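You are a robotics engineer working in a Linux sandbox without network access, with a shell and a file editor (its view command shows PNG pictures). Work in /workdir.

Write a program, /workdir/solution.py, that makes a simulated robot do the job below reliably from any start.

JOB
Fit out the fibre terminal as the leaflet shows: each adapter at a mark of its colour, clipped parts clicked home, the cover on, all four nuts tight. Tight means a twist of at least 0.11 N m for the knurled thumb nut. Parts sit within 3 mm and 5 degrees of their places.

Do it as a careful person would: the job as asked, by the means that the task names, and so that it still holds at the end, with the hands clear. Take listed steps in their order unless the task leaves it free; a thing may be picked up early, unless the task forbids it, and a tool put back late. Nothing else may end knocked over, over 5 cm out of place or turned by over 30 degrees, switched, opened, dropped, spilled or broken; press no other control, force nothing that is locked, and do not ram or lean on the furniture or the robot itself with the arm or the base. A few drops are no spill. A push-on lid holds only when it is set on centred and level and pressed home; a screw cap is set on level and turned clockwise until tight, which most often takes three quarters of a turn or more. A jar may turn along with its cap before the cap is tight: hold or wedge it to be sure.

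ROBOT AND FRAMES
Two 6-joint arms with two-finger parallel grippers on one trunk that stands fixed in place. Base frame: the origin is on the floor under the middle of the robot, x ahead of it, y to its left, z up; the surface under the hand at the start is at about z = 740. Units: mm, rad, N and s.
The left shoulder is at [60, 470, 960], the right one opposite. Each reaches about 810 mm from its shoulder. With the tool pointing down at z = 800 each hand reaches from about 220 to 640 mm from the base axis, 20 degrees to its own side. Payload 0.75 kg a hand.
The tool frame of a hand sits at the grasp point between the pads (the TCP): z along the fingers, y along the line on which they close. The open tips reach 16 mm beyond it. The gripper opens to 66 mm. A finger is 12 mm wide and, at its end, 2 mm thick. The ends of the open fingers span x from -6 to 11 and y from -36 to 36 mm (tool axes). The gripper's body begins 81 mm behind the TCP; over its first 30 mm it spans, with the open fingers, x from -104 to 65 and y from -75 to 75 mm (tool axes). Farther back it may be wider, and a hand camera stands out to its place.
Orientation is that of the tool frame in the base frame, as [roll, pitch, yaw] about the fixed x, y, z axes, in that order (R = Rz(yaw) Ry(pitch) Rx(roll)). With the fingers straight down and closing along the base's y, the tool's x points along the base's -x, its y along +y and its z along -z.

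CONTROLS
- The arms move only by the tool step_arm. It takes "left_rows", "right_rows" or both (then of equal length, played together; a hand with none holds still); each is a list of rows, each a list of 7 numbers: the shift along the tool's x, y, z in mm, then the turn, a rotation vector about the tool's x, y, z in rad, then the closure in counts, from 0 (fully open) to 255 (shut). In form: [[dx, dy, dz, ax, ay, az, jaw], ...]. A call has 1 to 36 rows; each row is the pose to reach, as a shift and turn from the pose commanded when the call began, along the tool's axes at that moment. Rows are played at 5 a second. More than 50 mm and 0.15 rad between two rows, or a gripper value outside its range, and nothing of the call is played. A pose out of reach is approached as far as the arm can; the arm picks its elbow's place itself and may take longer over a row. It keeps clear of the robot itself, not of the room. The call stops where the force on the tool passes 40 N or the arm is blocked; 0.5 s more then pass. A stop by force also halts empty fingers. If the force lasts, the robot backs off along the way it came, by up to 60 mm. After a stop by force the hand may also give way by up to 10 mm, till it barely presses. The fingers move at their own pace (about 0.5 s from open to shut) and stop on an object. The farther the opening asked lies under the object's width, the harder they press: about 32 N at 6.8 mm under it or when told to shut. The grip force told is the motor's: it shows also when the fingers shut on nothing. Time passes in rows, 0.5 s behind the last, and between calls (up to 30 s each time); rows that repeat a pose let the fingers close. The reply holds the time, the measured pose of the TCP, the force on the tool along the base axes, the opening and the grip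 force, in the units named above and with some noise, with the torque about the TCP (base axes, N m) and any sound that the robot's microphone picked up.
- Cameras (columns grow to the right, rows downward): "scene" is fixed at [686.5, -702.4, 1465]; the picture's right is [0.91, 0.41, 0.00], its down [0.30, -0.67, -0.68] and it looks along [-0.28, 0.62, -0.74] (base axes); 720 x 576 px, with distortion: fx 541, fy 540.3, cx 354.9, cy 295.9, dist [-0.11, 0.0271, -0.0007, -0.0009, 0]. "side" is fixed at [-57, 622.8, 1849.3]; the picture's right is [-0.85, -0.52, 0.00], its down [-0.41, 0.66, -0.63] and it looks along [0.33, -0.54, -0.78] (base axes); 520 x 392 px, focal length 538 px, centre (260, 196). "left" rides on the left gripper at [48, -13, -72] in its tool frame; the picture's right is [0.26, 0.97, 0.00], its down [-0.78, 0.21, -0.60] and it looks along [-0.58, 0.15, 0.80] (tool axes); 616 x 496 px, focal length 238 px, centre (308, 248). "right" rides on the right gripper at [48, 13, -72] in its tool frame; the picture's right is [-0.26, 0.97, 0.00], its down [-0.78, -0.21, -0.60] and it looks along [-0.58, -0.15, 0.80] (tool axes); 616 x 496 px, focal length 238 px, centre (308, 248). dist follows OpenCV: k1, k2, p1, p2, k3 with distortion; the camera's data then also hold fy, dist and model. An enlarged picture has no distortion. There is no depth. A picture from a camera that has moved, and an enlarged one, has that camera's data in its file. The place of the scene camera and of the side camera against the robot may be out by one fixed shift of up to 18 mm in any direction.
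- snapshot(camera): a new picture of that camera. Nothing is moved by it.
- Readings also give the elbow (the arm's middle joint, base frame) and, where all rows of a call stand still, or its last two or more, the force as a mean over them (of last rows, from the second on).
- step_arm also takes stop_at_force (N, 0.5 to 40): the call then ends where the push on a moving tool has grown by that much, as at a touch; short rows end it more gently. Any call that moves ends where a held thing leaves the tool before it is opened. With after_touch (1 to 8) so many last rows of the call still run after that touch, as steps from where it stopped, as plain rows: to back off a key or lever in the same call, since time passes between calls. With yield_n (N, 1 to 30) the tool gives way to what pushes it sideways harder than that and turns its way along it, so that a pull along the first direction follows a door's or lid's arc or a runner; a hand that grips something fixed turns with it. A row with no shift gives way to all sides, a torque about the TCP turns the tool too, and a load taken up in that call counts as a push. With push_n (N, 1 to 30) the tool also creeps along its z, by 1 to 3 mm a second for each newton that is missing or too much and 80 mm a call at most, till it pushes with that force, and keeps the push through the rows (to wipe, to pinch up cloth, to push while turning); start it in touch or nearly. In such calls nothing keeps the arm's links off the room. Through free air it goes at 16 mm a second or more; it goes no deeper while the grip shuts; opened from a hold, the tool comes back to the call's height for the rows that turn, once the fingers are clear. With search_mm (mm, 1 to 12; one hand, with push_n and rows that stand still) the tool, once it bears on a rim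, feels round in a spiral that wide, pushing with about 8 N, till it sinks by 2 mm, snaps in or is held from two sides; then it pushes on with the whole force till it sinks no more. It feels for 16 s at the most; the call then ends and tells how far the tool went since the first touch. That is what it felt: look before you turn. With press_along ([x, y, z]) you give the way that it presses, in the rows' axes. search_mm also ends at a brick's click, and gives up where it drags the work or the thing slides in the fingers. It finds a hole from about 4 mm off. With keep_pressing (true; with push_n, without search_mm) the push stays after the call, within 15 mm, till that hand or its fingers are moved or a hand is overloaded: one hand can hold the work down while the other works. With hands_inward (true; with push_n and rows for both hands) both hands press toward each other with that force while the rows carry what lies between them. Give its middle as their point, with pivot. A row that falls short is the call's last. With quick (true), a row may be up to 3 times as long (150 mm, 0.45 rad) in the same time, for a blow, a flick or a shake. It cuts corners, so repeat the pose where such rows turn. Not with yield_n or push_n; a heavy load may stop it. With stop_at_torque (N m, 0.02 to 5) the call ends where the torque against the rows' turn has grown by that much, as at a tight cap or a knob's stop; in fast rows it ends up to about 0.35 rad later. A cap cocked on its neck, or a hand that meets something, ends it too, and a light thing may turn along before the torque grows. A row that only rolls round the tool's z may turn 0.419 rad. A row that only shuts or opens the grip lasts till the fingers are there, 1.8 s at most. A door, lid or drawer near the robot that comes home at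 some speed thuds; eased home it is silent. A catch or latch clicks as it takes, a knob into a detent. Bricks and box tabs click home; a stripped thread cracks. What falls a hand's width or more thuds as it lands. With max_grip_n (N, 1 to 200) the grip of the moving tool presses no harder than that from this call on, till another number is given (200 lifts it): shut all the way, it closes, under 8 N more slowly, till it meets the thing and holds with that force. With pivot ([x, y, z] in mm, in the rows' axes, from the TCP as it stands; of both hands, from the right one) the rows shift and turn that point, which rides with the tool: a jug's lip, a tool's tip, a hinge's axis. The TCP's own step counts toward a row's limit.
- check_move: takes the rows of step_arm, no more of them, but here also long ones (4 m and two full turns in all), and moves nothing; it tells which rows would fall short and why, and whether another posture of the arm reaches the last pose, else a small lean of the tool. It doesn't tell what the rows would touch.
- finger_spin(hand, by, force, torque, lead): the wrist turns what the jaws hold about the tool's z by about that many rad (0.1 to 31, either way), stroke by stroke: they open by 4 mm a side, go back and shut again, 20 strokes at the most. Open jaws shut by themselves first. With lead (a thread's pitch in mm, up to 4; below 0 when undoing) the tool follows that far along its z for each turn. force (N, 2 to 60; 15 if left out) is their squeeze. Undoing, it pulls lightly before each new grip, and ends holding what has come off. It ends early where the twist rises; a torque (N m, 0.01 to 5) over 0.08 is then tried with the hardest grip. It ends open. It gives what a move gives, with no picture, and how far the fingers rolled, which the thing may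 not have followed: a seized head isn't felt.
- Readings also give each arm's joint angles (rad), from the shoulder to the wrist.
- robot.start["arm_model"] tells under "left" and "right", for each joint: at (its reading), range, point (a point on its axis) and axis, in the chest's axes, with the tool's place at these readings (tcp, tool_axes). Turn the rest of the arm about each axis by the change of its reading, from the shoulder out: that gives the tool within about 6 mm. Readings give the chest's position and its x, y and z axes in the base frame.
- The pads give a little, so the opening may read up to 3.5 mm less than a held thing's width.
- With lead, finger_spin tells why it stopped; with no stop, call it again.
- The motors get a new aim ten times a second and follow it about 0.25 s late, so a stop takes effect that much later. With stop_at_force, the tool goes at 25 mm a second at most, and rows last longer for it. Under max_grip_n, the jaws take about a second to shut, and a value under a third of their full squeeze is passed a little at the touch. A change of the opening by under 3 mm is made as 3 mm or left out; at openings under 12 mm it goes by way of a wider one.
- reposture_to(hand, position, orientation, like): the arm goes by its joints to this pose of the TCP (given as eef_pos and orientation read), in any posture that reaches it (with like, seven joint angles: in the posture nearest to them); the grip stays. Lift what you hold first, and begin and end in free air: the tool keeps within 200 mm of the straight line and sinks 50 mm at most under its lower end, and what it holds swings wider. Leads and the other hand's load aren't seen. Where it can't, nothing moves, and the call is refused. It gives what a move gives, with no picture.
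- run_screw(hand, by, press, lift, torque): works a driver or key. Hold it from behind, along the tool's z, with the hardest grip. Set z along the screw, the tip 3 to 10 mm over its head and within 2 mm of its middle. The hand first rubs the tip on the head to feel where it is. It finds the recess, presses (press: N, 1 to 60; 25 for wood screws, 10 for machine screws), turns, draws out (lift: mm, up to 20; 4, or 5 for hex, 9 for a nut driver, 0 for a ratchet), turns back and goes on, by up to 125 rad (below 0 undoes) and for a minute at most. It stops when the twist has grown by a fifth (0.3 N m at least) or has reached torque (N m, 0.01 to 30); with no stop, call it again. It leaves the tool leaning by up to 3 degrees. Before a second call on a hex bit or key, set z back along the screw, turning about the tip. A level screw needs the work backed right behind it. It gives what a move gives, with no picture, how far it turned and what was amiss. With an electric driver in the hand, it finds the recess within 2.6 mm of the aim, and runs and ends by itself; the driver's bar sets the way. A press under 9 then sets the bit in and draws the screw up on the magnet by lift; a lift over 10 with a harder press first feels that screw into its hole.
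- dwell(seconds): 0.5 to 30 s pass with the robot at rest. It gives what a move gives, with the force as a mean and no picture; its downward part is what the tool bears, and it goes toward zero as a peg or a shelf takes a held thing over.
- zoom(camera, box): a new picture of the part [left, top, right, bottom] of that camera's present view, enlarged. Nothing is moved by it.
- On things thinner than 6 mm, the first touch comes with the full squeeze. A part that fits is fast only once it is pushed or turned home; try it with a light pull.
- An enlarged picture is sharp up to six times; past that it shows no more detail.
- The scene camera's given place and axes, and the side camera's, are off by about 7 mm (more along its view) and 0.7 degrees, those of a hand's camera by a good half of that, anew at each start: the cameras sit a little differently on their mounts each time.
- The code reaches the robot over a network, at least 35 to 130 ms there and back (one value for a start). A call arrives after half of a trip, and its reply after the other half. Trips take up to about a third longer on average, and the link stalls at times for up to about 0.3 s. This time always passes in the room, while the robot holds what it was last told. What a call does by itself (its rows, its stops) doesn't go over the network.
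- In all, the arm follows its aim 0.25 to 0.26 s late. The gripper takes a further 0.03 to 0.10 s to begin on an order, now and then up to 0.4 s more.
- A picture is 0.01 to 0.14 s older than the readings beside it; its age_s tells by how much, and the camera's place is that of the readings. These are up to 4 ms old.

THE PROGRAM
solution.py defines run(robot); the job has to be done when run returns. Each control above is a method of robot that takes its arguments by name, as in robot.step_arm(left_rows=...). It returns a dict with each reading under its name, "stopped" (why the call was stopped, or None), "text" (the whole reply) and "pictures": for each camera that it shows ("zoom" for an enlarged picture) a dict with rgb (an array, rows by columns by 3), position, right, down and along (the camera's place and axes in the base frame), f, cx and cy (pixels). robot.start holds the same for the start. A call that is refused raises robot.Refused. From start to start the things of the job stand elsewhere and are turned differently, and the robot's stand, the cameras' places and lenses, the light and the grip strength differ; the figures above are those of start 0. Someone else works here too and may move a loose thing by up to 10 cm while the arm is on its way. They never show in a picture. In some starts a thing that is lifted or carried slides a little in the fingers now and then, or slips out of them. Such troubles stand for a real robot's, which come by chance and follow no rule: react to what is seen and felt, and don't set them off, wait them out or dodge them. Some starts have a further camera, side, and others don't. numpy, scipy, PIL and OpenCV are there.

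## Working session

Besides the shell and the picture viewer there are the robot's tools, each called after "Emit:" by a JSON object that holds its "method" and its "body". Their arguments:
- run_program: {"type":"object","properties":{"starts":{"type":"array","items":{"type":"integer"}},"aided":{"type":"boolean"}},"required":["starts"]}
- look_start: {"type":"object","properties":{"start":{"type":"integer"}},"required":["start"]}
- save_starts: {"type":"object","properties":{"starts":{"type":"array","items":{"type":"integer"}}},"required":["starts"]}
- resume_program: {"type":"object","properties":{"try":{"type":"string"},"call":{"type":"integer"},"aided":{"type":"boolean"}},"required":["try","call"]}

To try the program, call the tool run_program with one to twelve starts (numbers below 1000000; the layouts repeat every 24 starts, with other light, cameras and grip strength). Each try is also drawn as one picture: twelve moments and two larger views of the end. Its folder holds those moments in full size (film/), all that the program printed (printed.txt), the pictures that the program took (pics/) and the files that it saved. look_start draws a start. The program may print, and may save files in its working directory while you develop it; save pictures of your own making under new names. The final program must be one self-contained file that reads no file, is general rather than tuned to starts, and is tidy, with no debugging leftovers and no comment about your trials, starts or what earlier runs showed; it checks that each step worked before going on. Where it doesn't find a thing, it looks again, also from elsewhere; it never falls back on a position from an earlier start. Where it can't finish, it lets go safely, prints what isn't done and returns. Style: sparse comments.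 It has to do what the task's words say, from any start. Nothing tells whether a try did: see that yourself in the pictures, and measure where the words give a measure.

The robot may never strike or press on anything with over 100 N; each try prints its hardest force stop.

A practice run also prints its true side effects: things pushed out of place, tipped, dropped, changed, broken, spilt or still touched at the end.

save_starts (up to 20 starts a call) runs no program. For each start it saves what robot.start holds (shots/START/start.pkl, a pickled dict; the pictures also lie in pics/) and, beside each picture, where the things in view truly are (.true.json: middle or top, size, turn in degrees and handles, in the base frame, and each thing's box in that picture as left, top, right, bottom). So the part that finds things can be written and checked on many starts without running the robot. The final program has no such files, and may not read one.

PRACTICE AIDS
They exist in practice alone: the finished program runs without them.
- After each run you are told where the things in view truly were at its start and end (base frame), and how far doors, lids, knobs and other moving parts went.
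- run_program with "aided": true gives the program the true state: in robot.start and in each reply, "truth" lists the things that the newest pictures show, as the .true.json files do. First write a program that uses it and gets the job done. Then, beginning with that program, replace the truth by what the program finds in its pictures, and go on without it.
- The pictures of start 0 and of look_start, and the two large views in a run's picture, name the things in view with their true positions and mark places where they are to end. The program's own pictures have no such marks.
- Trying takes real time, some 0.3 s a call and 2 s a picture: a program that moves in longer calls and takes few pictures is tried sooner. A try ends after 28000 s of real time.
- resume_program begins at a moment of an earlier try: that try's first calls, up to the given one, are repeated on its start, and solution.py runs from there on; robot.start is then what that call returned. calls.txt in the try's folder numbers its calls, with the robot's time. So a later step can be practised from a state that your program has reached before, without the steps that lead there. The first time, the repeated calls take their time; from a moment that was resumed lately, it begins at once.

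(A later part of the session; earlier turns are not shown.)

```bash
cd /workdir; cat src/k_spot.py src/l_survey.py
```

```text
# ---------------------------------------------------------------- spotting things on the table

LEAFLET = Shape([(0, 300, -215, 215, -1, 0, WHITE)])
LEAFLET_SLOPE = turned(Y, -rad(60))


def fit_leaflet(view, W):
    """The pose of the middle of the leaflet's foot, somewhere behind the shell, and how well it fits."""
    best = flat(W[0, 3] + 230, W[1, 3], TABLE)
    for reach, blur in ((1.0, 2.5), (0.15, 1.0)):
        edges = Edges(view, [(LEAFLET, LEAFLET_SLOPE)], inv(view.camera) @ best, floor=HERE)
        dx, dy, yaw = combos(*(np.linspace(-r, r, n) * reach for r, n in ((110, 45), (160, 33), (0.3, 25))))
        tried = best @ poses(np.c_[dx, dy, 0 * dx], about(2, yaw))
        score = scan(edges, inv(view.camera) @ tried, blur) if len(edges.P) > 20 else 0 * dx
        best = tried[score.argmax()]
    return best, score.max()


def patches(view):
    """For each material, masks of the pixels that may show it; the view's scale is in pixels per mm."""
    light, scale = view.log.mean(2), view.scale
    tint = view.log - light[..., None]
    tint = tint - np.median(tint[norm(tint, axis=2) < np.percentile(norm(tint, axis=2), 60)], axis=0)
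    hues = np.log(ALBEDO[list(HUES)] + 12)
    likeness = unit(tint) @ unit(hues - hues.mean(1, keepdims=True)).T
    vivid = norm(tint, axis=2) > 0.16
    found = {hue: [vivid & (likeness.argmax(2) == k) & (likeness.max(2) > 0.9)] for k, hue in enumerate(HUES)}
    square = lambda mm: np.ones((int(mm * scale) | 1,) * 2, np.uint8)
    dark = cv2.morphologyEx(light, cv2.MORPH_BLACKHAT, square(34)) * ~vivid
    broad = cv2.morphologyEx(light, cv2.MORPH_BLACKHAT, square(75)) * ~vivid
    pale = cv2.morphologyEx(light, cv2.MORPH_TOPHAT, square(26)) * ~vivid
    busy = norm(np.concatenate(view.slope(1.0), 2), axis=2) > 0.16
    found.update({BLACK: [dark > 0.33, dark > 0.6], SLATE: [broad > 0.3, broad > 0.55], WHITE: [pale > 0.12],
                  STEEL: [pale > 0.1, (pale > 0.1) | (dark > 0.35) | (busy & ~vivid)]})
    close = lambda mask, mm: cv2.morphologyEx(mask.astype(np.uint8), cv2.MORPH_CLOSE, disc(int(mm * scale) + 1))
    return {key: [close(mask, {YELLOW: 6, STEEL: 3.5}.get(key, 3)) for mask in masks] for key, masks in found.items()}


def spot(view, kind, rests, open_ground):
    """Fits of a kind of part, lying in one of the given ways, to the patches of its material."""
    guesses, scale, step = [], view.scale, max(int(2.2 * view.scale), 1)
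    for mask, R in product(view.masks[kind.shape.material[0]], rests):
        rest, size = kind.resting(R, 0, 0), np.abs(R) @ (kind.shape.size if kind is not cover else (64, 16, 60))
        half, symmetric = size[:2].min() / 2, kind.round and abs(R[2, 2]) > 0.9
        depth = cv2.distanceTransform(mask, cv2.DIST_L2, 3)[::step, ::step] / scale
        count, labels = cv2.connectedComponents((depth > 0.55 * half).astype(np.uint8))
        for k in range(1, count):
            seeds = view.ground(np.argwhere(labels == k)[:, ::-1] * step, TABLE + 0.55 * size[2])
            seeds = seeds[open_ground(seeds)]
            if (not len(seeds) or depth[labels == k].max() > 1.3 * half + 0.6 * size[2] + 3
                    or norm(np.ptp(seeds, axis=0)) < 0.5 * (size[:2].max() - 2 * half) - 3):
                continue
            seeds, best = seeds[::len(seeds) // 150 + 1] * [1, 1, 0], (0, None, None)
            for yaw in yaws_of(kind, R)[:1 if symmetric else None]:
                T = flat(*seeds.mean(0), yaw) @ rest
                edges = Edges(view, [(kind.shape, HERE)], inv(view.camera) @ T, floor=inv(T) @ pose(Z * TABLE),
                              up=T[2, :3], pixels=6 + kind.radius / 8)
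                yaws = yaw + np.linspace(-PI, PI, 1 if symmetric else 3 + int(kind.radius / 12), endpoint=False) / 12
                tried = (poses(seeds[:, None], about(2, yaws)[None]) @ rest).reshape(-1, 4, 4)
                score = scan(edges, inv(view.camera) @ tried, 1.3 * scale) if len(edges.P) > 10 else np.zeros(len(tried))
                best = max(best, (score.max(), tried[score.argmax()], mask), key=lambda guess: guess[0])
            if best[0] > 0.27 and filled(view, kind, best[1], mask) > 0.5:
                guesses.append(best)
    fits = []
    for _, T, mask in sorted(guesses, key=lambda guess: -guess[0])[:2 * kind.count + 2]:
        if all(fit.support < 0.9 or norm(apply(T, kind.bulk.centre) - apply(fit.world, kind.bulk.centre)) > 4 for fit in fits):
            fit = fit_thing(view, kind.shape, T, view.known, ON_TABLE, [((1.2, 1.2, 0.3), (0.1, 0.1, 3), 0.004, 1.0)], (2, 1, 0.6))
            fit.support *= min(filled(view, kind, fit.world, mask) / 0.8, 1)
            fits.append(fit)
    return fits


def filled(view, kind, T, mask):
    """The share of a part's outline in the picture that the mask fills."""
    ring = cv2.convexHull(view.pixels(apply(T, np.vstack(solids(kind.shape)))).astype(np.float32))[:, 0]
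    uv = np.stack(combos(*np.linspace(ring.min(0), ring.max(0), 24).T), -1)
    uv = uv[np.isfinite(cast_all([(kind.shape, T)], view.eye, view.rays(uv) @ view.camera[:3, :3].T)[0])]
    seen = np.round(uv[view.shows(uv)]).astype(int)
    return mask[seen[:, 1], seen[:, 0]].mean() if len(seen) > 0.6 * len(uv) else 0.0


def rests_of(kind, fallen):
    """The ways in which a part may lie: as laid out, or after a fall."""
    usual = {grommet: ON_SIDE[:1], splitter: [np.eye(3), ON_SIDE[0]]}.get(kind, [np.eye(3)])
    if not fallen or kind in (deck, cover):
        return usual
    sides = ON_SIDE[:1] + ([] if kind.round or kind.radius > 20 else [rot(Y * PI / 2)])
    return [np.eye(3)] + sides + ([] if kind.alike else [rot(X * PI)])


def yaws_of(kind, R):
    return np.arange(6 if kind.alike or abs(R[2, 2]) > 0.9 else 12) * PI / 6


def fit_lying(view, kind, T, rests, others):
    """The best fit of a part that lies on the table in one of the given ways, about where T has it."""
    middle, along = apply(T, kind.bulk.centre), lambda R: heading(R[:3, int(abs(R[2, 0]) > 0.7)])
    starts = [T] + [kind.resting(rot(Z * (along(T) - along(R))) @ R, *middle[:2]) for R in rests]
    stages = (((5, 5, 0.3), (0.1, 0.1, 9), 0.002, 1.8),) + NEARBY
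    return max((fit_thing(view, kind.shape, start, others, ON_TABLE, stages) for start in starts), key=lambda fit: fit.support)


def strays(view, kind, region):
    """Pixels in a region's largest patches of a part's colour that the known things do not explain."""
    material, scale = BLACK if kind is splitter else kind.shape.material[0], view.scale
    alike = {BLUE: [MARK], GREEN: [MARK], BLACK: [HOLE, STEEL], SLATE: [BLACK, HOLE, STEEL]}.get(material, []) + [material]
    uv = np.stack(np.meshgrid(*(np.arange(0, n, 3) for n in view.size)), -1)
    shown = cast_all(view.known, view.eye, view.rays(uv).reshape(-1, 3) @ view.camera[:3, :3].T)[2].reshape(uv.shape[:2])
    explained = cv2.dilate((np.isin(shown, alike) | view.blind[::3, ::3]).astype(np.uint8), disc(int(0.6 * scale) + 1))
    novel = (view.masks[material][0][::3, ::3] > explained) * region(view.ground(uv, TABLE + 12))
    density, found = cv2.GaussianBlur(novel.astype(np.float32), (0, 0), 0.13 * kind.radius * scale), []
    while len(found) < 3 and density.max() > (0.04 if kind is splitter else 0.2):
        found.append(uv.reshape(-1, 2)[density.argmax()])
        density[norm(uv - found[-1], axis=2) < 1.2 * kind.radius * scale] = 0
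    return found


def fit_tumbled(view, kind, middle, likely, others):
    """The best fit of a part that may lie in any way about that middle, most likely with the given orientation."""
    turns = [rot(CHANCE.normal(size=3) * 0.15) @ rot(Z * yaw) @ R for R in rests_of(kind, True) for yaw in yaws_of(kind, R)]
    wide = (1 + kind.radius / 6, 11, 0.025, 1.4 + kind.radius / 40)
    fits = []
    for R in [likely] * 4 + turns:
        start = pose(middle - R @ kind.shape.centre, R)
        fits.append(fit_thing(view, kind.shape, start, (), spread(25, 25), (wide,) + ANYHOW[1], enough=0))
    return best_of(view, kind, [fit.world for fit in sorted(fits, key=lambda fit: -fit.support)[:4]], others)


def best_of(view, kind, guesses, others):
    """The best fit from these poses, without favouring those that hide most of the part."""
    fits = [fit_thing(view, kind.shape, T, others, *ANYHOW) for T in guesses]
    most = max(fit.count for fit in fits)
    for fit in fits:
        fit.support *= min(fit.count / (0.7 * most + 10), 1) * (apply(fit.world, kind.shape.centre)[2] > TABLE)
    return max(fits, key=lambda fit: fit.support)


def fit_leaning_cover(view, region):
    """The best fit of the cover, tilted or lying on the shell, with its handle on any pale patch; or None."""
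    step = int(3.5 * view.scale) + 1
    depth = cv2.distanceTransform(view.masks[WHITE][0], cv2.DIST_L2, 3)[::step, ::step] / view.scale
    uv = np.argwhere(depth > 4.5)[:, ::-1] * step
    handles = np.vstack([view.ground(uv, TABLE + height) for height in (36, 48, 60, 72)])
    handles, guesses = handles[region(handles)], []
    for yaw in np.arange(36) * PI / 36 if len(handles) else ():
        some = handles[CHANCE.integers(len(handles), size=6000)] + CHANCE.normal(size=(6000, 3)) * (1.5, 1.5, 4)
        R = Rotation.from_rotvec(CHANCE.normal(size=(6000, 3)) * (0.2, 0.1, 0.03)).as_matrix()
        tried = poses(some, rot(Z * yaw) @ R) @ pose(-Z * 31)
        middle = flat(*view.ground(view.size / 2, TABLE), yaw)
        edges = Edges(view, [(COVER, HERE)], inv(view.camera) @ middle, floor=HERE, pixels=3)
        score = scan(edges, inv(view.camera) @ tried, 2.2 * view.scale)
        guesses.append((score.max(), tried[score.argmax()]))
    guesses = [T for _, T in sorted(guesses, key=lambda guess: -guess[0])[:8]]
    return best_of(view, cover, guesses, view.known) if guesses else None


def overlap(a, b):
    """Whether the middle of either part lies within the other."""
    def within(point, part):
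        off = np.abs((point - part.middle) * [1, 1, 0] @ part.T[:3, :3])
        return (off < part.kind.bulk.size / 2 + 2).all()
    return within(a.middle, b) or within(b.middle, a)


# ---------------------------------------------------------------- calibrating and surveying

COARSE, FINE = ((280, 450, 620), 300), ((240, 365, 535, 660), 400)


class Surveyor(Bench):
    """Finds the shell, calibrates both arms on it, and then finds everything else."""

    def outlook(self, arms, point, distance, yaws=np.arange(12) * PI / 6, tilts=(0, 12, 24, 36, 48), towards=None):
        """The arm and tool pose that see a point most easily from that distance, or None."""
        relief, best = self.relief(), (np.inf, None)
        for arm in arms:
            out = heading(point - arm.chain.shoulder)
            ways = out + np.array([0, 0.7, -0.7, PI]) if towards is None else [towards]
            yaw, tilt, way = combos(yaws, rad(tilts), ways)
            tools = np.array([viewpoint(arm, point, distance, leaning(*a)) for a in zip(yaw, tilt, way)])
            cost = strain(arm, tools) + (tilt / 0.45) ** 2 + 0.05 * norm(arm.chain.ik(tools) - arm.q, axis=1)
            cost[relief.clearance(tools, OPEN) < 12] = np.inf
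            if cost.min() < best[0]:
                best = cost.min(), (arm, tools[cost.argmin()])
        return best[1]

    def veiled(self):
        """How much of the shell's usual support is left under the cover."""
        covers = [self.held] + self.seated()
        return 0.68 if any(part and part.kind is cover for part in covers) else 1.0

    def fitted_out(self):
        """The shell and what sits firmly in it, and the things in it that only hide these."""
        inside = [(site.kind.shape, site.at) for site in self.sites if site.done]
        return [(SHELL, HERE)] + [t for t in inside if t[0] is not HOLDER], [t for t in inside if t[0] is HOLDER]

    def find_shell(self, arms, guesses=()):
        """Looks over the bench until the shell shows; returns the arm, its view and the fit."""
        best = (0.62 * self.veiled(), None)
        for dx, dy in ((0, 0), (0, 120), (0, -120), (90, 60), (-90, -60), (-90, 200), (90, -200)):
            found = self.outlook(arms, self.W[:3, 3] + (dx, dy, 0), 340, yaws=(0, 0.5, -0.5))
            if found is not None and best[0] < (0.72 if guesses else 0.76) * self.veiled():
                self.travel(*found, jaw=OPEN)
                view = snapshot(self.hand)
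                for W in shell_candidates(view, TABLE) + list(guesses):
                    fit = fit_shell(view, W, *self.fitted_out(), widths=(2.5, 6))
                    SAY("first", fit.support, fit.count)
                    if fit.count > 150 and fit.support > best[0]:
                        best = fit.support, (self.hand, view, fit)
        if best[1] is None:
            raise Trouble("the shell is nowhere to be seen")
        return best[1]

    def varied_poses(self, arm, count, rng):
        """Tool poses that see the shell from postures as different as possible, the nearest first."""
        tools = np.array([viewpoint(arm, self.W[:3, 3], rng.uniform(215, 330),
                                    leaning(rng.uniform(-PI, PI), rng.uniform(0, 0.6), rng.uniform(-PI, PI)))
                          for _ in range(2500)])
        tools = tools[(strain(arm, tools) < 2.5) & (self.relief().clearance(tools, OPEN) > 15)]
        q = arm.chain.ik(tools) * [2, 2, 1.5, 1, 1, 0.5]
        chosen = [norm(q - arm.q * [2, 2, 1.5, 1, 1, 0.5], axis=1).argmin()]
        while len(chosen) < count:
            chosen.append(norm(q[:, None] - q[chosen], axis=2).min(1).argmax())
        order = chosen[:1]
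        while len(order) < len(set(chosen)):
            order.append(min(set(chosen) - set(order), key=lambda k: norm(q[k] - q[order[-1]])))
        return tools[order]

    def calibrate_arm(self, arm, rng):
        """Calibrates the arm on the shell; returns how blue its marks are in each good view."""
        marks = []
        for tool in self.varied_poses(arm, 8, rng):
            self.travel(arm, tool, jaw=OPEN)
            view = snapshot(arm)
            fit = fit_shell(view, self.W)
            for W in shell_candidates(view, TABLE):
                if fit.support < 0.72 and W[:3, 0] @ self.W[:3, 0] > 0.9:
                    fit = fit_shell(view, W, widths=(2.5, 6))
            if fit.support > 0.72:
                marks.append(blueness_of_marks(view, fit.T))
                arm.sightings.append((view.motors, fit.T, fit.info))
                fingers = fit_fingers(arm, view)
                if fingers.support > 0.9 and sum(seen[0] is None for seen in arm.sightings) < 3:
                    arm.sightings.append((None, fingers.T, fingers.info))
                self.shell.T, _ = calibrate(self.arms, self.W)
            SAY("cal", fit.support)
        return marks

    def get_bearings(self):
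        """Calibrates both arms on the shell and reads the colours of its marks."""
        rng = np.random.default_rng(0)
        self.shell.T = flat(420, -70, TABLE)
        self.set_ground(flat(560, 0), 2000, 75)
        for _ in range(3):
            arm, view, fit = self.find_shell(self.arms[:1])
            for each in self.arms:
                each.sightings = [(view.motors, fit.T, fit.info)] if each is arm else []
            self.shell.T, _ = calibrate(self.arms, view.camera @ fit.T)
            self.set_ground(flat(self.W[0, 3] + 160, 0), 2000, 60)
            marks = [self.calibrate_arm(arm, rng) for arm in self.arms]
            self.shell.T, misses = calibrate(self.arms, self.W)
            SAY("W", self.W[:3, 3], np.degrees(heading(self.W[:, 0])), "misses", misses.round(1).tolist())
            SAY([(np.degrees(arm.offset), gap(arm.told_mount, arm.mount) * [1, 1, 1, 57, 57, 57]) for arm in self.arms])
            if min(map(len, marks)) >= 5 and np.mean(misses < 7) > 0.8:
                return adapters_for(np.array(marks[0] + marks[1]))
        raise Trouble("the arms could not be calibrated on the shell")

    def set_ground(self, leaflet, width, unknown):
        """Charts the platform and the leaflet, with a margin of height for things not yet found."""
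        x, y = np.meshgrid(*(np.arange(n) + c for n, c in zip(MAP_SIZE[::-1], MAP_CORNER)), indexing="ij")
        local = apply(inv(leaflet), np.stack([x, y, 0 * x], -1))
        slope = np.clip(1.75 * (local[..., 0] + 8), 0, 280) * (np.abs(local[..., 1]) < width / 2)
        self.ground[:] = TABLE + np.maximum(slope, unknown)
        self.ground[:PLATFORM_X] = PLATFORM_TOP + unknown / 3

    def find_leaflet(self):
        for dy in (0, 90, -90):
            found = self.outlook(self.arms, self.W[:3, 3] + (220, dy, 0), 400, yaws=(0,))
            if found is not None:
                self.travel(*found, jaw=OPEN)
                leaflet, score = fit_leaflet(snapshot(found[0]), self.W)
                SAY("leaflet", leaflet[:2, 3], np.degrees(heading(leaflet[:, 0])), score)
                if score > 0.4:
                    return leaflet, 470
        return flat(self.W[0, 3] + 190, self.W[1, 3]), 2000

    def overlook(self, point, distance, field=0.34):
        """An enlarged picture of the bench round a point, with its patches, or None where no hand gets there."""
        found = self.outlook(self.arms, point, distance, yaws=(0, 0.3, -0.3))
        found = found or self.outlook(self.arms, point, distance - 70)
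        if found is None:
            return None
        self.travel(*found, jaw=OPEN)
        view = close_up(self.hand, point, field * distance)
        view.scale, view.known = view.f / norm(point - view.eye), self.around(point, within=200)
        view.masks = patches(view)
        return view

    def outside_shell(self, part):
        return shell_distance(apply(part.T, part.kind.hull), self.W[None, :2, 3], heading(self.W[:, :1])).min() > 0.3

    def lying(self, view, kinds, fallen=False):
        """Parts of these kinds that lie on the table in a view and are not known yet, each with its support."""
        known = self.relief().fine

        def open_ground(P):
            sight = P[:, None] + (view.eye - P)[:, None] * np.linspace(0, 0.6, 12)[:, None]
            hidden = (look_up(known, sight) > np.maximum(sight[..., 2], self.ground.min()) + 1).any(1)
            return ~hidden & (P[:, 0] > 195) & (P[:, 0] < 780) & (np.abs(P[:, 1]) < 620)

        found = [(fit.support, Part(kind, levelled(kind, fit.world))) for kind in kinds
                 for fit in spot(view, kind, rests_of(kind, fallen), open_ground)]
        return [(support, part) for support, part in found if support > 0.45 and self.outside_shell(part)
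                and not any(overlap(part, other) for other in self.loose)]

    def second_looks(self, found, fallen=False):
        """The best of these finds, the doubtful ones fitted again in pictures of their own."""
        results = []
        for support, part in sorted(found, key=lambda c: -c[0]):
            kind = part.kind
            if any(other.kind is kind and overlap(part, other) for _, other in results) or len(results) > 3:
                continue
            view = close_up(self.hand, part.middle, kind.radius + 14) if support < 0.9 else None
            if view is not None:
                fit = fit_lying(view, kind, part.T, rests_of(kind, fallen), self.around(part.middle))
                LOG(view, fit, "second %.2f %s" % (support, kind.name))
                SAY("  second look", kind.name, support, fit.support, part.middle)
                support, part = (support + 2 * fit.support) / 3, Part(kind, levelled(kind, fit.world))
            results.append((support, part))
        return results

    def tumbled_fits(self, view, last, under_last, relief):
        """Fits of a part that may lie on other things: at stray patches of its colour, or under where it last was."""
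        kind, half = last.kind, last.kind.shape.size.min() / 2
        cramped = lambda P: (look_up(self.usable, P) > 0) & (look_up(relief.room, P) < kind.radius)
        if kind is cover:
            yield fit_leaning_cover(view, cramped)
            return
        levels = TABLE + half + np.arange(60.0, -1, -1)[:, None]
        lines = [view.ground(uv, levels) for uv in strays(view, kind, cramped)]
        lines += [apply(last.T, kind.shape.centre) * [1, 1, 0] + Z * levels] if under_last else []
        for line in lines:
            middle = line[np.r_[line[:-1, 2] < look_up(relief.fine, line[:-1]) + half - 3, True].argmax()]
            close = close_up(self.hand, middle, 1.3 * kind.radius + 12)
            fit = close and fit_tumbled(close, kind, middle, last.T[:3, :3], self.around(middle))
            LOG(close, fit, "perched " + kind.name)
            yield fit

    def perching(self, view, last, under_last):
        """Those of the tumbled fits that rest on something and have the part's colour, each with its support."""
        kind, relief, found = last.kind, self.relief(), []
        for fit in filter(None, self.tumbled_fits(view, last, under_last, relief)):
            part = Part(kind, fit.world)
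            part.perched = not (lies_flat(kind, part.T) and self.outside_shell(part))
            part.T = part.T if part.perched else levelled(kind, part.T)
            hull = apply(part.T, kind.hull)
            over = hull[:, 2] - look_up(relief.fine, hull)
            colour = filled(view, kind, part.T, view.masks[kind.shape.material[0]][-1])
            SAY("  tumbled", kind.name, fit.support, part.middle, part.T[2, :3], part.perched, colour, over.min(), np.mean(over < -10))
            if (over.min() < 9 and np.mean(over < -10) < 0.35
                    and all(norm(part.middle - other.middle) > kind.shape.size.min() / 2 for other in self.parts()[1:])):
                found.append((fit.support * min(colour / 0.65, 1) - 0.06, part))
                if found[-1][0] > 0.74:
                    break
        return found

    def missing(self):
        kinds = [part.kind for part in self.loose + self.seated()]
        return [kind for kind in LOOSE if kinds.count(kind) < kind.count]

    def adopt(self, candidates, least):
        for support, part in sorted(candidates, key=lambda c: -c[0]):
            doubts = sum(other.kind is part.kind and overlap(part, other) for other in self.mirages)
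            rivals = [other for other in self.loose if other.kind is part.kind or not part.perched]
            if support > least + 0.07 * doubts and part.kind in self.missing() and not any(overlap(part, o) for o in rivals):
                self.loose.append(part)
                SAY("found", part.kind.name, support, part.middle, part.T[2, :3])

    def tiles(self, xs, reach):
        """Points to look at that cover the bench, in a winding order."""
        return [np.array([x, self.centre_y + y, TABLE]) for k, y in enumerate(range(-reach, reach + 1, 200))
                for x in xs[::(-1) ** k]]

    def search(self, last):
        """Looks for a missing part round where it last was, then in the shell and all over the bench."""
        kind, near, candidates = last.kind, np.r_[last.middle[:2], TABLE], []
        ring = [near + 90 * rot(Z * a)[0] for a in np.arange(4) * PI / 2]
        tiles = sorted(self.tiles(*COARSE) + self.tiles(*FINE), key=lambda point: norm(point - near))
        for k, point in enumerate([near] + ring + [self.W[:3, 3]] + tiles):
            view = self.overlook(point, 300 if k < 6 else 370, 0.31 + kind.radius / 500) if kind in self.missing() else None
            if view is not None:
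                candidates += self.second_looks(self.lying(view, [kind], True), True)
                self.adopt(candidates, 0.72)
                if kind in self.missing() and k < 6:
                    candidates += self.perching(view, last, k == 0)
                    self.adopt(candidates, 0.72)
        self.adopt(candidates, 0.62)

    def recheck(self, point):
        """Marks the parts round a point that no longer lie where they did."""
        found = self.outlook(self.arms, np.r_[point[:2], TABLE], 300)
        if found is not None:
            self.travel(*found, jaw=OPEN)
            for part in self.loose:
                if norm((part.middle - point)[:2]) < 130 and self.sight_part(found[0], part) is None:
                    part.lost = True

    def survey(self):
        self.centre_y, leaflet = self.W[1, 3], self.find_leaflet()
        self.set_ground(*leaflet, 45)
        views = (self.overlook(point, 400) for point in self.tiles(*COARSE))
        candidates = [found for view in views if view for found in self.lying(view, LOOSE)]
        self.adopt(candidates, 0.8)
        doubtful = [np.r_[part.middle[:2], TABLE] for _, part in sorted(candidates, key=lambda c: -c[0])
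                    if part.kind in self.missing() and not any(overlap(part, other) for other in self.loose)]
        for point in doubtful[:4] + self.tiles(*FINE):
            view = self.overlook(point, 350) if self.missing() else None
            if view is not None:
                candidates += self.second_looks(self.lying(view, self.missing()))
                self.adopt(candidates, 0.8)
        self.adopt(candidates, 0.62)
        self.set_ground(*leaflet, 0)
        on_table = np.vstack([apply(part.T, cover.hull) if part.kind is cover else part.middle for part in self.parts()])
        cv2.fillConvexPoly(self.usable, cv2.convexHull(cells(on_table).copy()), 1)
        self.usable = cv2.dilate(self.usable, disc(12))


def blueness_of_marks(view, T):
    """How much bluer than green each slot's mark looks; not a number where it is hidden."""
    marks, eye = np.array([(x, MARK_Y, 4.05) for x in SLOTS]), inv(T)[:3, 3]
    uv = view.project(apply(T, marks))
    colours = view.sample(uv[None])[0]
    return np.where(view.shows(uv) & (SHELL.cast(eye, marks - eye)[2] == MARK), colours[:, 2] - colours[:, 1], np.nan)


def adapters_for(blueness):
    """The kind of adapter that each slot's mark asks for."""
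    if np.isnan(blueness).all(0).any():
        raise Trouble("a slot's mark was never in view")
    rank = np.argsort(np.argsort(-np.nanmedian(blueness, 0)))
    SAY("marks", np.nanmedian(blueness, 0), np.isfinite(blueness).sum(0))
    return [blue_adapter if r < blue_adapter.count else green_adapter for r in rank]
```

```bash
cd /workdir; cat src/n_job.py; cat dev/x8.py
```

```text
# ---------------------------------------------------------------- the job

class Job(Fitter):
    def planner(self, part):
        return Planner(self.arms, lambda T: self.relief(part, [] if T is None else [Part(part.kind, T)]), part.kind)

    def carry(self, part, move):
        if not self.pick(move.arm, part, move.grip):
            return False
        if shell_distance(part.middle[None], self.W[None, :2, 3], heading(self.W[:, :1])).max() <= 0:
            move.arm.slide(shifted(move.arm.tool, Z * 20), 5)
            self.sight_shell(move.arm)  # a wedged part would take it along
        self.set_down(move.arm, move.release)
        part.T, part.perched = levelled(part.kind, move.T), False
        return True

    def shove(self, part):
        """Drags a part that no grip gets round a little way, and has it looked for again."""
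        own, without = Relief(self.ground, self.usable, [part]), self.relief(part)
        moves = filter(None, (dragging(arm, part, own, without, self.usable) for arm in self.arms))
        move = min(moves, key=lambda move: move.cost, default=None)
        if move and self.reach(move.arm, part, move.grip) is not None:
            arm, way = move.arm, (move.release - move.grip.tools)[:3, 3]
            aim = arm.tool
            for _ in range(3):
                arm.play([self.push(arm, aim, 3)] * 2)
            SAY("shove", way, (arm.tool - aim)[:3, 3], arm.force)
            arm.play([self.push(arm, aim, 3, way * s) for s in np.linspace(0, 1, 10)])
            SAY("shoved", (arm.tool - aim)[:3, 3], arm.force)
            arm.slide(shifted(arm.tool, Z * 30), 10)
            part.T, self.shell.lost = move.T, part.perched
        elif part.perched:
            self.mirages.append(part)
        raise Lost(part, "cannot be taken as it lies")

    def shell_grip(self, goal):
        """An arm and grip with which the shell can be taken here and let go at the goal."""
        options = []
        for arm in self.arms:
            grips = carrying_grips(shell_kind, self.W).feasible(arm, self.relief())
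            if len(grips):
                ends = goal @ inv(self.W) @ grips.tools
                cost = grips.cost + strain(arm, ends) + 9 * (np.abs(arm.chain.ik(ends) - arm.chain.ik(grips.tools))[:, 5] > 2.5)
                cost[Relief(self.ground, self.usable, []).clearance(ends, grips.opening) < 3] = np.inf
                options.append((cost.min(), arm, grips[cost.argmin()]))
        cost, arm, grip = min(options, key=lambda option: option[0], default=(np.inf, None, None))
        return (arm, grip) if cost < 6 else None

    def clearing(self, part, goal):
        """The best move that takes a part out of the shell's way."""
        def in_the_way(spots):
            return swept_distance(spots, self.W, goal[None, :2, 3], yaws)[0] < 16 + part.kind.radius

        yaws = np.array([heading(self.W[:, 0]) + wrap(heading(goal[:, 0]) - heading(self.W[:, 0]))])
        around, without = self.relief(), self.relief(part, [Part(shell_kind, goal)])
        moves = [move for arm in self.arms
                 for move in carries(arm, part.kind, part.T, around, without, near_shoulders(self.arms, in_the_way))]
        return min(moves, key=lambda move: move.cost, default=None)

    def place_shell(self):
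        """Draws the shell to where every site is within reach, after clearing its way."""
        sites = [site for site in self.sites if not site.done]
        self.rescue()
        places = shell_places(self.arms, self.W, sites, self.loose, self.usable)[:60]
        for limit, (goal, blockers) in product((1.1, 1.3, 3), places):
            if not all(fitters(self.arms, site, goal, (limit,)) for site in sites):
                continue
            if np.allclose(goal[:2], self.W[:2], atol=0.5):
                return
            found = self.shell_grip(goal)
            if found and all(self.clearing(part, goal) for part in blockers):
                break
        else:
            raise Trouble("there is no place for the shell within reach")
        SAY("shell goal", goal[:2, 3], np.degrees(heading(goal[:, 0])), [part.kind.name for part in blockers])
        for part in blockers:
            moves = (self.clearing(part, goal) for _ in range(3))
            if not any(move and self.carry(part, move) for move in moves):
                raise Trouble("the shell's way cannot be cleared")
        arm, grip = found
        if not self.pick(arm, self.shell, grip):
            raise Trouble("the shell stands a little differently")
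        start, turn = self.W, wrap(heading(goal[:, 0]) - heading(self.W[:, 0]))
        count = int(max(norm((goal - start)[:2, 3]) / 9, abs(turn) / 0.06)) + 2
        way = [shifted(start, (goal - start)[:3, 3] * s + Z * 3) @ turned(Z, turn * s) for s in np.linspace(0, 1, count)]
        arm.glide([arm.chain.ik(W @ inv(self.grasp)) for W in way + way[-1:] + [shifted(way[-1], -Z * 3.5)]])
        self.shell.T = levelled(shell_kind, arm.tool @ self.grasp)
        self.let_go(arm, rise=70)
        self.sight_shell(arm)

    def rescue(self):
        """Lays what has fallen on other things back on the table, unless it has fallen into its place."""
        site = next(site for site in self.sites if not site.done)
        for part in [part for part in self.loose if part.perched]:
            kind, place = part.kind, Part(site.kind, self.W @ site.at)
            off, R = part.middle - place.middle, place.T[:3, :3].T @ part.T[:3, :3]
            if (kind is site.kind and not kind.clicks and not site.filled and norm(off[:2]) < 2.5
                    and off[2] < (site.entry + 1 if kind is nut else 2.5) and R[2, 2] > 0.99
                    and (kind.round or abs(R[0, 0]) > 0.99)):
                site.filled = True
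                self.loose.remove(part)
                continue
            options = (self.planner(part).moves(part.T, self.arms, tip) for tip in (False, False, False, True))
            if self.setbacks in (5, 8) or not any(moves and self.carry(part, moves[0]) for moves in options):
                self.shove(part)

    def fetch(self, site):
        """Takes a part for the site, after setting it upright and within reach if need be; returns the arm."""
        takers = fitters(self.arms, site, self.W)
        for _ in range(20):
            parts = sorted((part for part in self.loose if part.kind is site.kind),
                           key=lambda part: norm(part.middle - self.W[:3, 3]))
            if not parts:
                raise Trouble("no " + site.kind.name + " is to be seen")
            routes = ((part, self.planner(part).route(part.T, takers, depth)) for depth in range(5) for part in parts)
            part, route = next((pair for pair in routes if pair[1] is not None), (parts[0], None))
            if route is None:
                self.shove(part)
            if route:
                SAY("carry", part.kind.name, len(route), np.degrees(route[0].grip.tilt), route[0].T[:2, 3])
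                self.carry(part, route[0])
            else:
                arm, grip = self.planner(part).take(part.T, takers) or (None, None)
                if arm and self.pick(arm, part, grip):
                    return arm
        raise Trouble("the " + site.kind.name + " could not be set upright within reach")

    def insert(self, site):
        """Brings a part into its site and lets go of it there."""
        kind, arm = site.kind, self.fetch(site)
        part, snaps = self.held, arm.snaps
        for attempt in range(3):
            home, aim = self.enter(arm, site)
            if kind is nut:
                site.turn, site.tight = 0.0, False
                arm.play([arm.command(arm.q)])
                self.spin(arm, site, STROKE - arm.q[5])
                self.held, site.filled = None, True
                return self.loose.remove(part)
            if arm.snaps == snaps:
                self.press(arm, site, home, aim)
            self.check_hold(arm)
            if arm.snaps > snaps or (not kind.clicks and arm.tool[2, 3] < home[2, 3] + 3):
                self.let_go(arm)
                self.loose.remove(part)
                site.filled = True
                return
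            aside, height = abs(gap(home, arm.tool)[1]), arm.tool[2, 3] - home[2, 3]
            arm.slide(shifted(home, Z * (site.entry + 10)), 4)
            if kind.alike and kind.clicks and aside < 1.7 + 0.5 * attempt and height < (4 if attempt else 0.5):
                part.T = kind.upended(part.T)
                raise Trouble("the " + kind.name + " does not click, so it is upside down")
        raise Trouble("the " + kind.name + " does not go home")

    def install(self, site):
        if not site.filled and not any(part.kind is site.kind for part in self.loose):
            self.search(Part(site.kind, self.W @ site.at))
        self.rescue()
        if not site.filled:
            ahead = [other for other in self.sites if not other.done] if site.kind in (deck, cover) else [site]
            if not all(fitters(self.arms, other, self.W) for other in ahead):
                self.place_shell()
            self.insert(site)
        elif site.kind is nut and not site.tight:
            self.confirm(site)
        if site.kind is nut and not site.tight:
            self.tighten(site)
        if not site.kind.clicks:
            self.confirm(site)
        elif not site.done:
            site.done = True
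            self.sight_shell(self.hand)
        site.done = True

    def recover(self):
        """Frees the hand and brings what is known of the bench up to date."""
        arm, part = self.hand, self.held
        near, bumped = arm.tool[:3, 3], arm.stop and "left the tool" not in arm.stop
        if part is self.shell or (part is not None and self.dropped(arm)):
            part.T, part.lost = arm.tool @ self.grasp, True
            if part is self.shell:
                part.T = levelled(shell_kind, part.T)
            self.let_go(arm)
        elif part is not None:
            self.set_down(arm, shifted(self.taken_at, Z * 0.7))
        if self.shell.lost or bumped or self.setbacks in (4, 8):
            arm.stay(3, jaw=OPEN)
            _, view, fit = self.find_shell(self.arms, [self.W])
            self.shell.T, self.shell.lost = view.camera @ fit.T, False
        if self.setbacks in (3, 6):
            self.recheck(near)
        for part in [part for part in self.loose if part.lost]:
            self.loose.remove(part)
            self.search(part)

    def persist(self, step, *arguments, tries=12):
        """Runs a step, and after each trouble puts things in order and runs it again."""
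        self.snags = []
        for self.setbacks in range(tries):
            try:
                if self.setbacks and self.sites:
                    self.recover()
                return step(*arguments)
            except (Trouble, self.robot.Refused) as error:
                trouble = str(error)
                print("Trying again:", trouble)
                SAY("  at call", self.robot.n)
        raise Trouble(trouble)

    def prepare(self):
        self.sites = leaflet_steps(self.get_bearings())
        self.survey()

    def work(self):
        self.persist(self.prepare, tries=2)
        self.persist(self.place_shell)
        for site in self.sites:
            MARK_STEP(self, site)
            self.persist(self.install, site)

    def finish(self):
        """Puts back whatever is still held and takes both hands away."""
        if self.held is not None:
            self.persist(self.recover, tries=2)
        for arm in self.arms:
            self.persist(self.park, arm, tries=2)


def run(robot):
    job = Job(robot)
    for stage in (job.work, job.finish):
        try:
            stage()
        except Trouble as trouble:
            print("Stopped:", trouble)
    left = [site.kind.name for site in job.sites if not site.done]
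    print("Not done: " + (", ".join(left) or "any step") if left or not job.sites else "The terminal is fitted out.")
from x5 import *
import lib
from truth import truth
def mark(b,site):
    k=b.sites.index(site); save(b,'s%02d.pkl'%k); SAY('=== site',k,site.kind.name,'call',b.robot.n,'t',b.robot.t,'real',time.time()-T0,'cpu',time.process_time(),'rss',__import__('resource').getrusage(0).ru_maxrss//1024)
lib.MARK_STEP=mark
T0=time.time()
def full(robot):
    try: lib.run(Proxy(robot))
    except Exception: traceback.print_exc(file=sys.stdout)
    import resource
    SAY('END real',time.time()-T0,'cpu',time.process_time(),'rss',resource.getrusage(0).ru_maxrss//1024); print('\n'*1500)
def resume(robot,name,ks=None,prep=None):
    try:
        b=load(name,Job,robot)
        if prep: prep(b)
        for k,site in enumerate(b.sites):
            if not site.done and (ks is None or k in ks): mark(b,site); b.persist(b.install,site)
        b.finish()
    except Exception: traceback.print_exc(file=sys.stdout)
    SAY('END real',time.time()-T0); print('\n'*1500)
def which(robot):
    p=np.array(robot.start['right_eef_pos'])
    for d in glob.glob('/workdir/shots/*'):
        s=pickle.load(open(d+'/start.pkl','rb'))
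        if norm(np.array(s['right_eef_pos'])-p)<1.5 and norm(np.array(s['left_eef_pos'])-robot.start['left_eef_pos'])<1.5: return int(d.split('/')[-1])
class Clumsy(Proxy):
    """drops held parts on purpose"""
    job=None; rate=0.3; rng=np.random.default_rng(5); last=-99
    def step_arm(s,**a):
        f=Proxy.__getattr__(s,'step_arm'); j=s.job
        key=[k for k in a if k.endswith('_rows')][0]; rows=a[key]
        if j and j.held is not None and j.held.kind not in (shell_kind,) and len(rows)>9 and key.startswith(j.hand.name) and norm(rows[-1][:2])>60 and (s.n>s.last+100 and s.rng.random()<s.rate if s.kinds is None else j.held.kind.name in s.kinds and norm(j.hand.tool[:2,3]-j.W[:2,3])>100):
            k=int(s.rng.uniform(0.45,0.95)*len(rows)); s.last=s.n
            if s.kinds is not None: s.kinds.remove(j.held.kind.name)
            wide=int(255*(1-min(j.hand.opening+14,66)/66))
            r=f(**{key:rows[:k-2]+[x[:6]+[wide] for x in rows[k-2:k]]+[rows[k-1][:6]+[wide]]})
            r=f(**{key:[[0]*6+[255]]*3})
            r['stopped']='the held thing left the tool'
            SAY('INJECTED drop',j.held.kind.name,'row',k,'of',len(rows),r[j.hand.name+'_eef_pos'],'in shell',apply(inv(j.W),r[j.hand.name+'_eef_pos']))
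            return r
        return f(**a)
def mixed(clumsy):
    def run(robot):
        w=which(robot); SAY('start',w)
        if w not in clumsy: return full(robot)
        p=Clumsy(robot); p.kinds=clumsy[w]; p.rng=np.random.default_rng(w); init=Job.__init__
        def spy(s,r): init(s,r); p.job=s
        Job.__init__=spy
        try: lib.run(p)
        except Exception: traceback.print_exc(file=sys.stdout)
        SAY('END real',time.time()-T0); print('\n'*1500)
    return run
```

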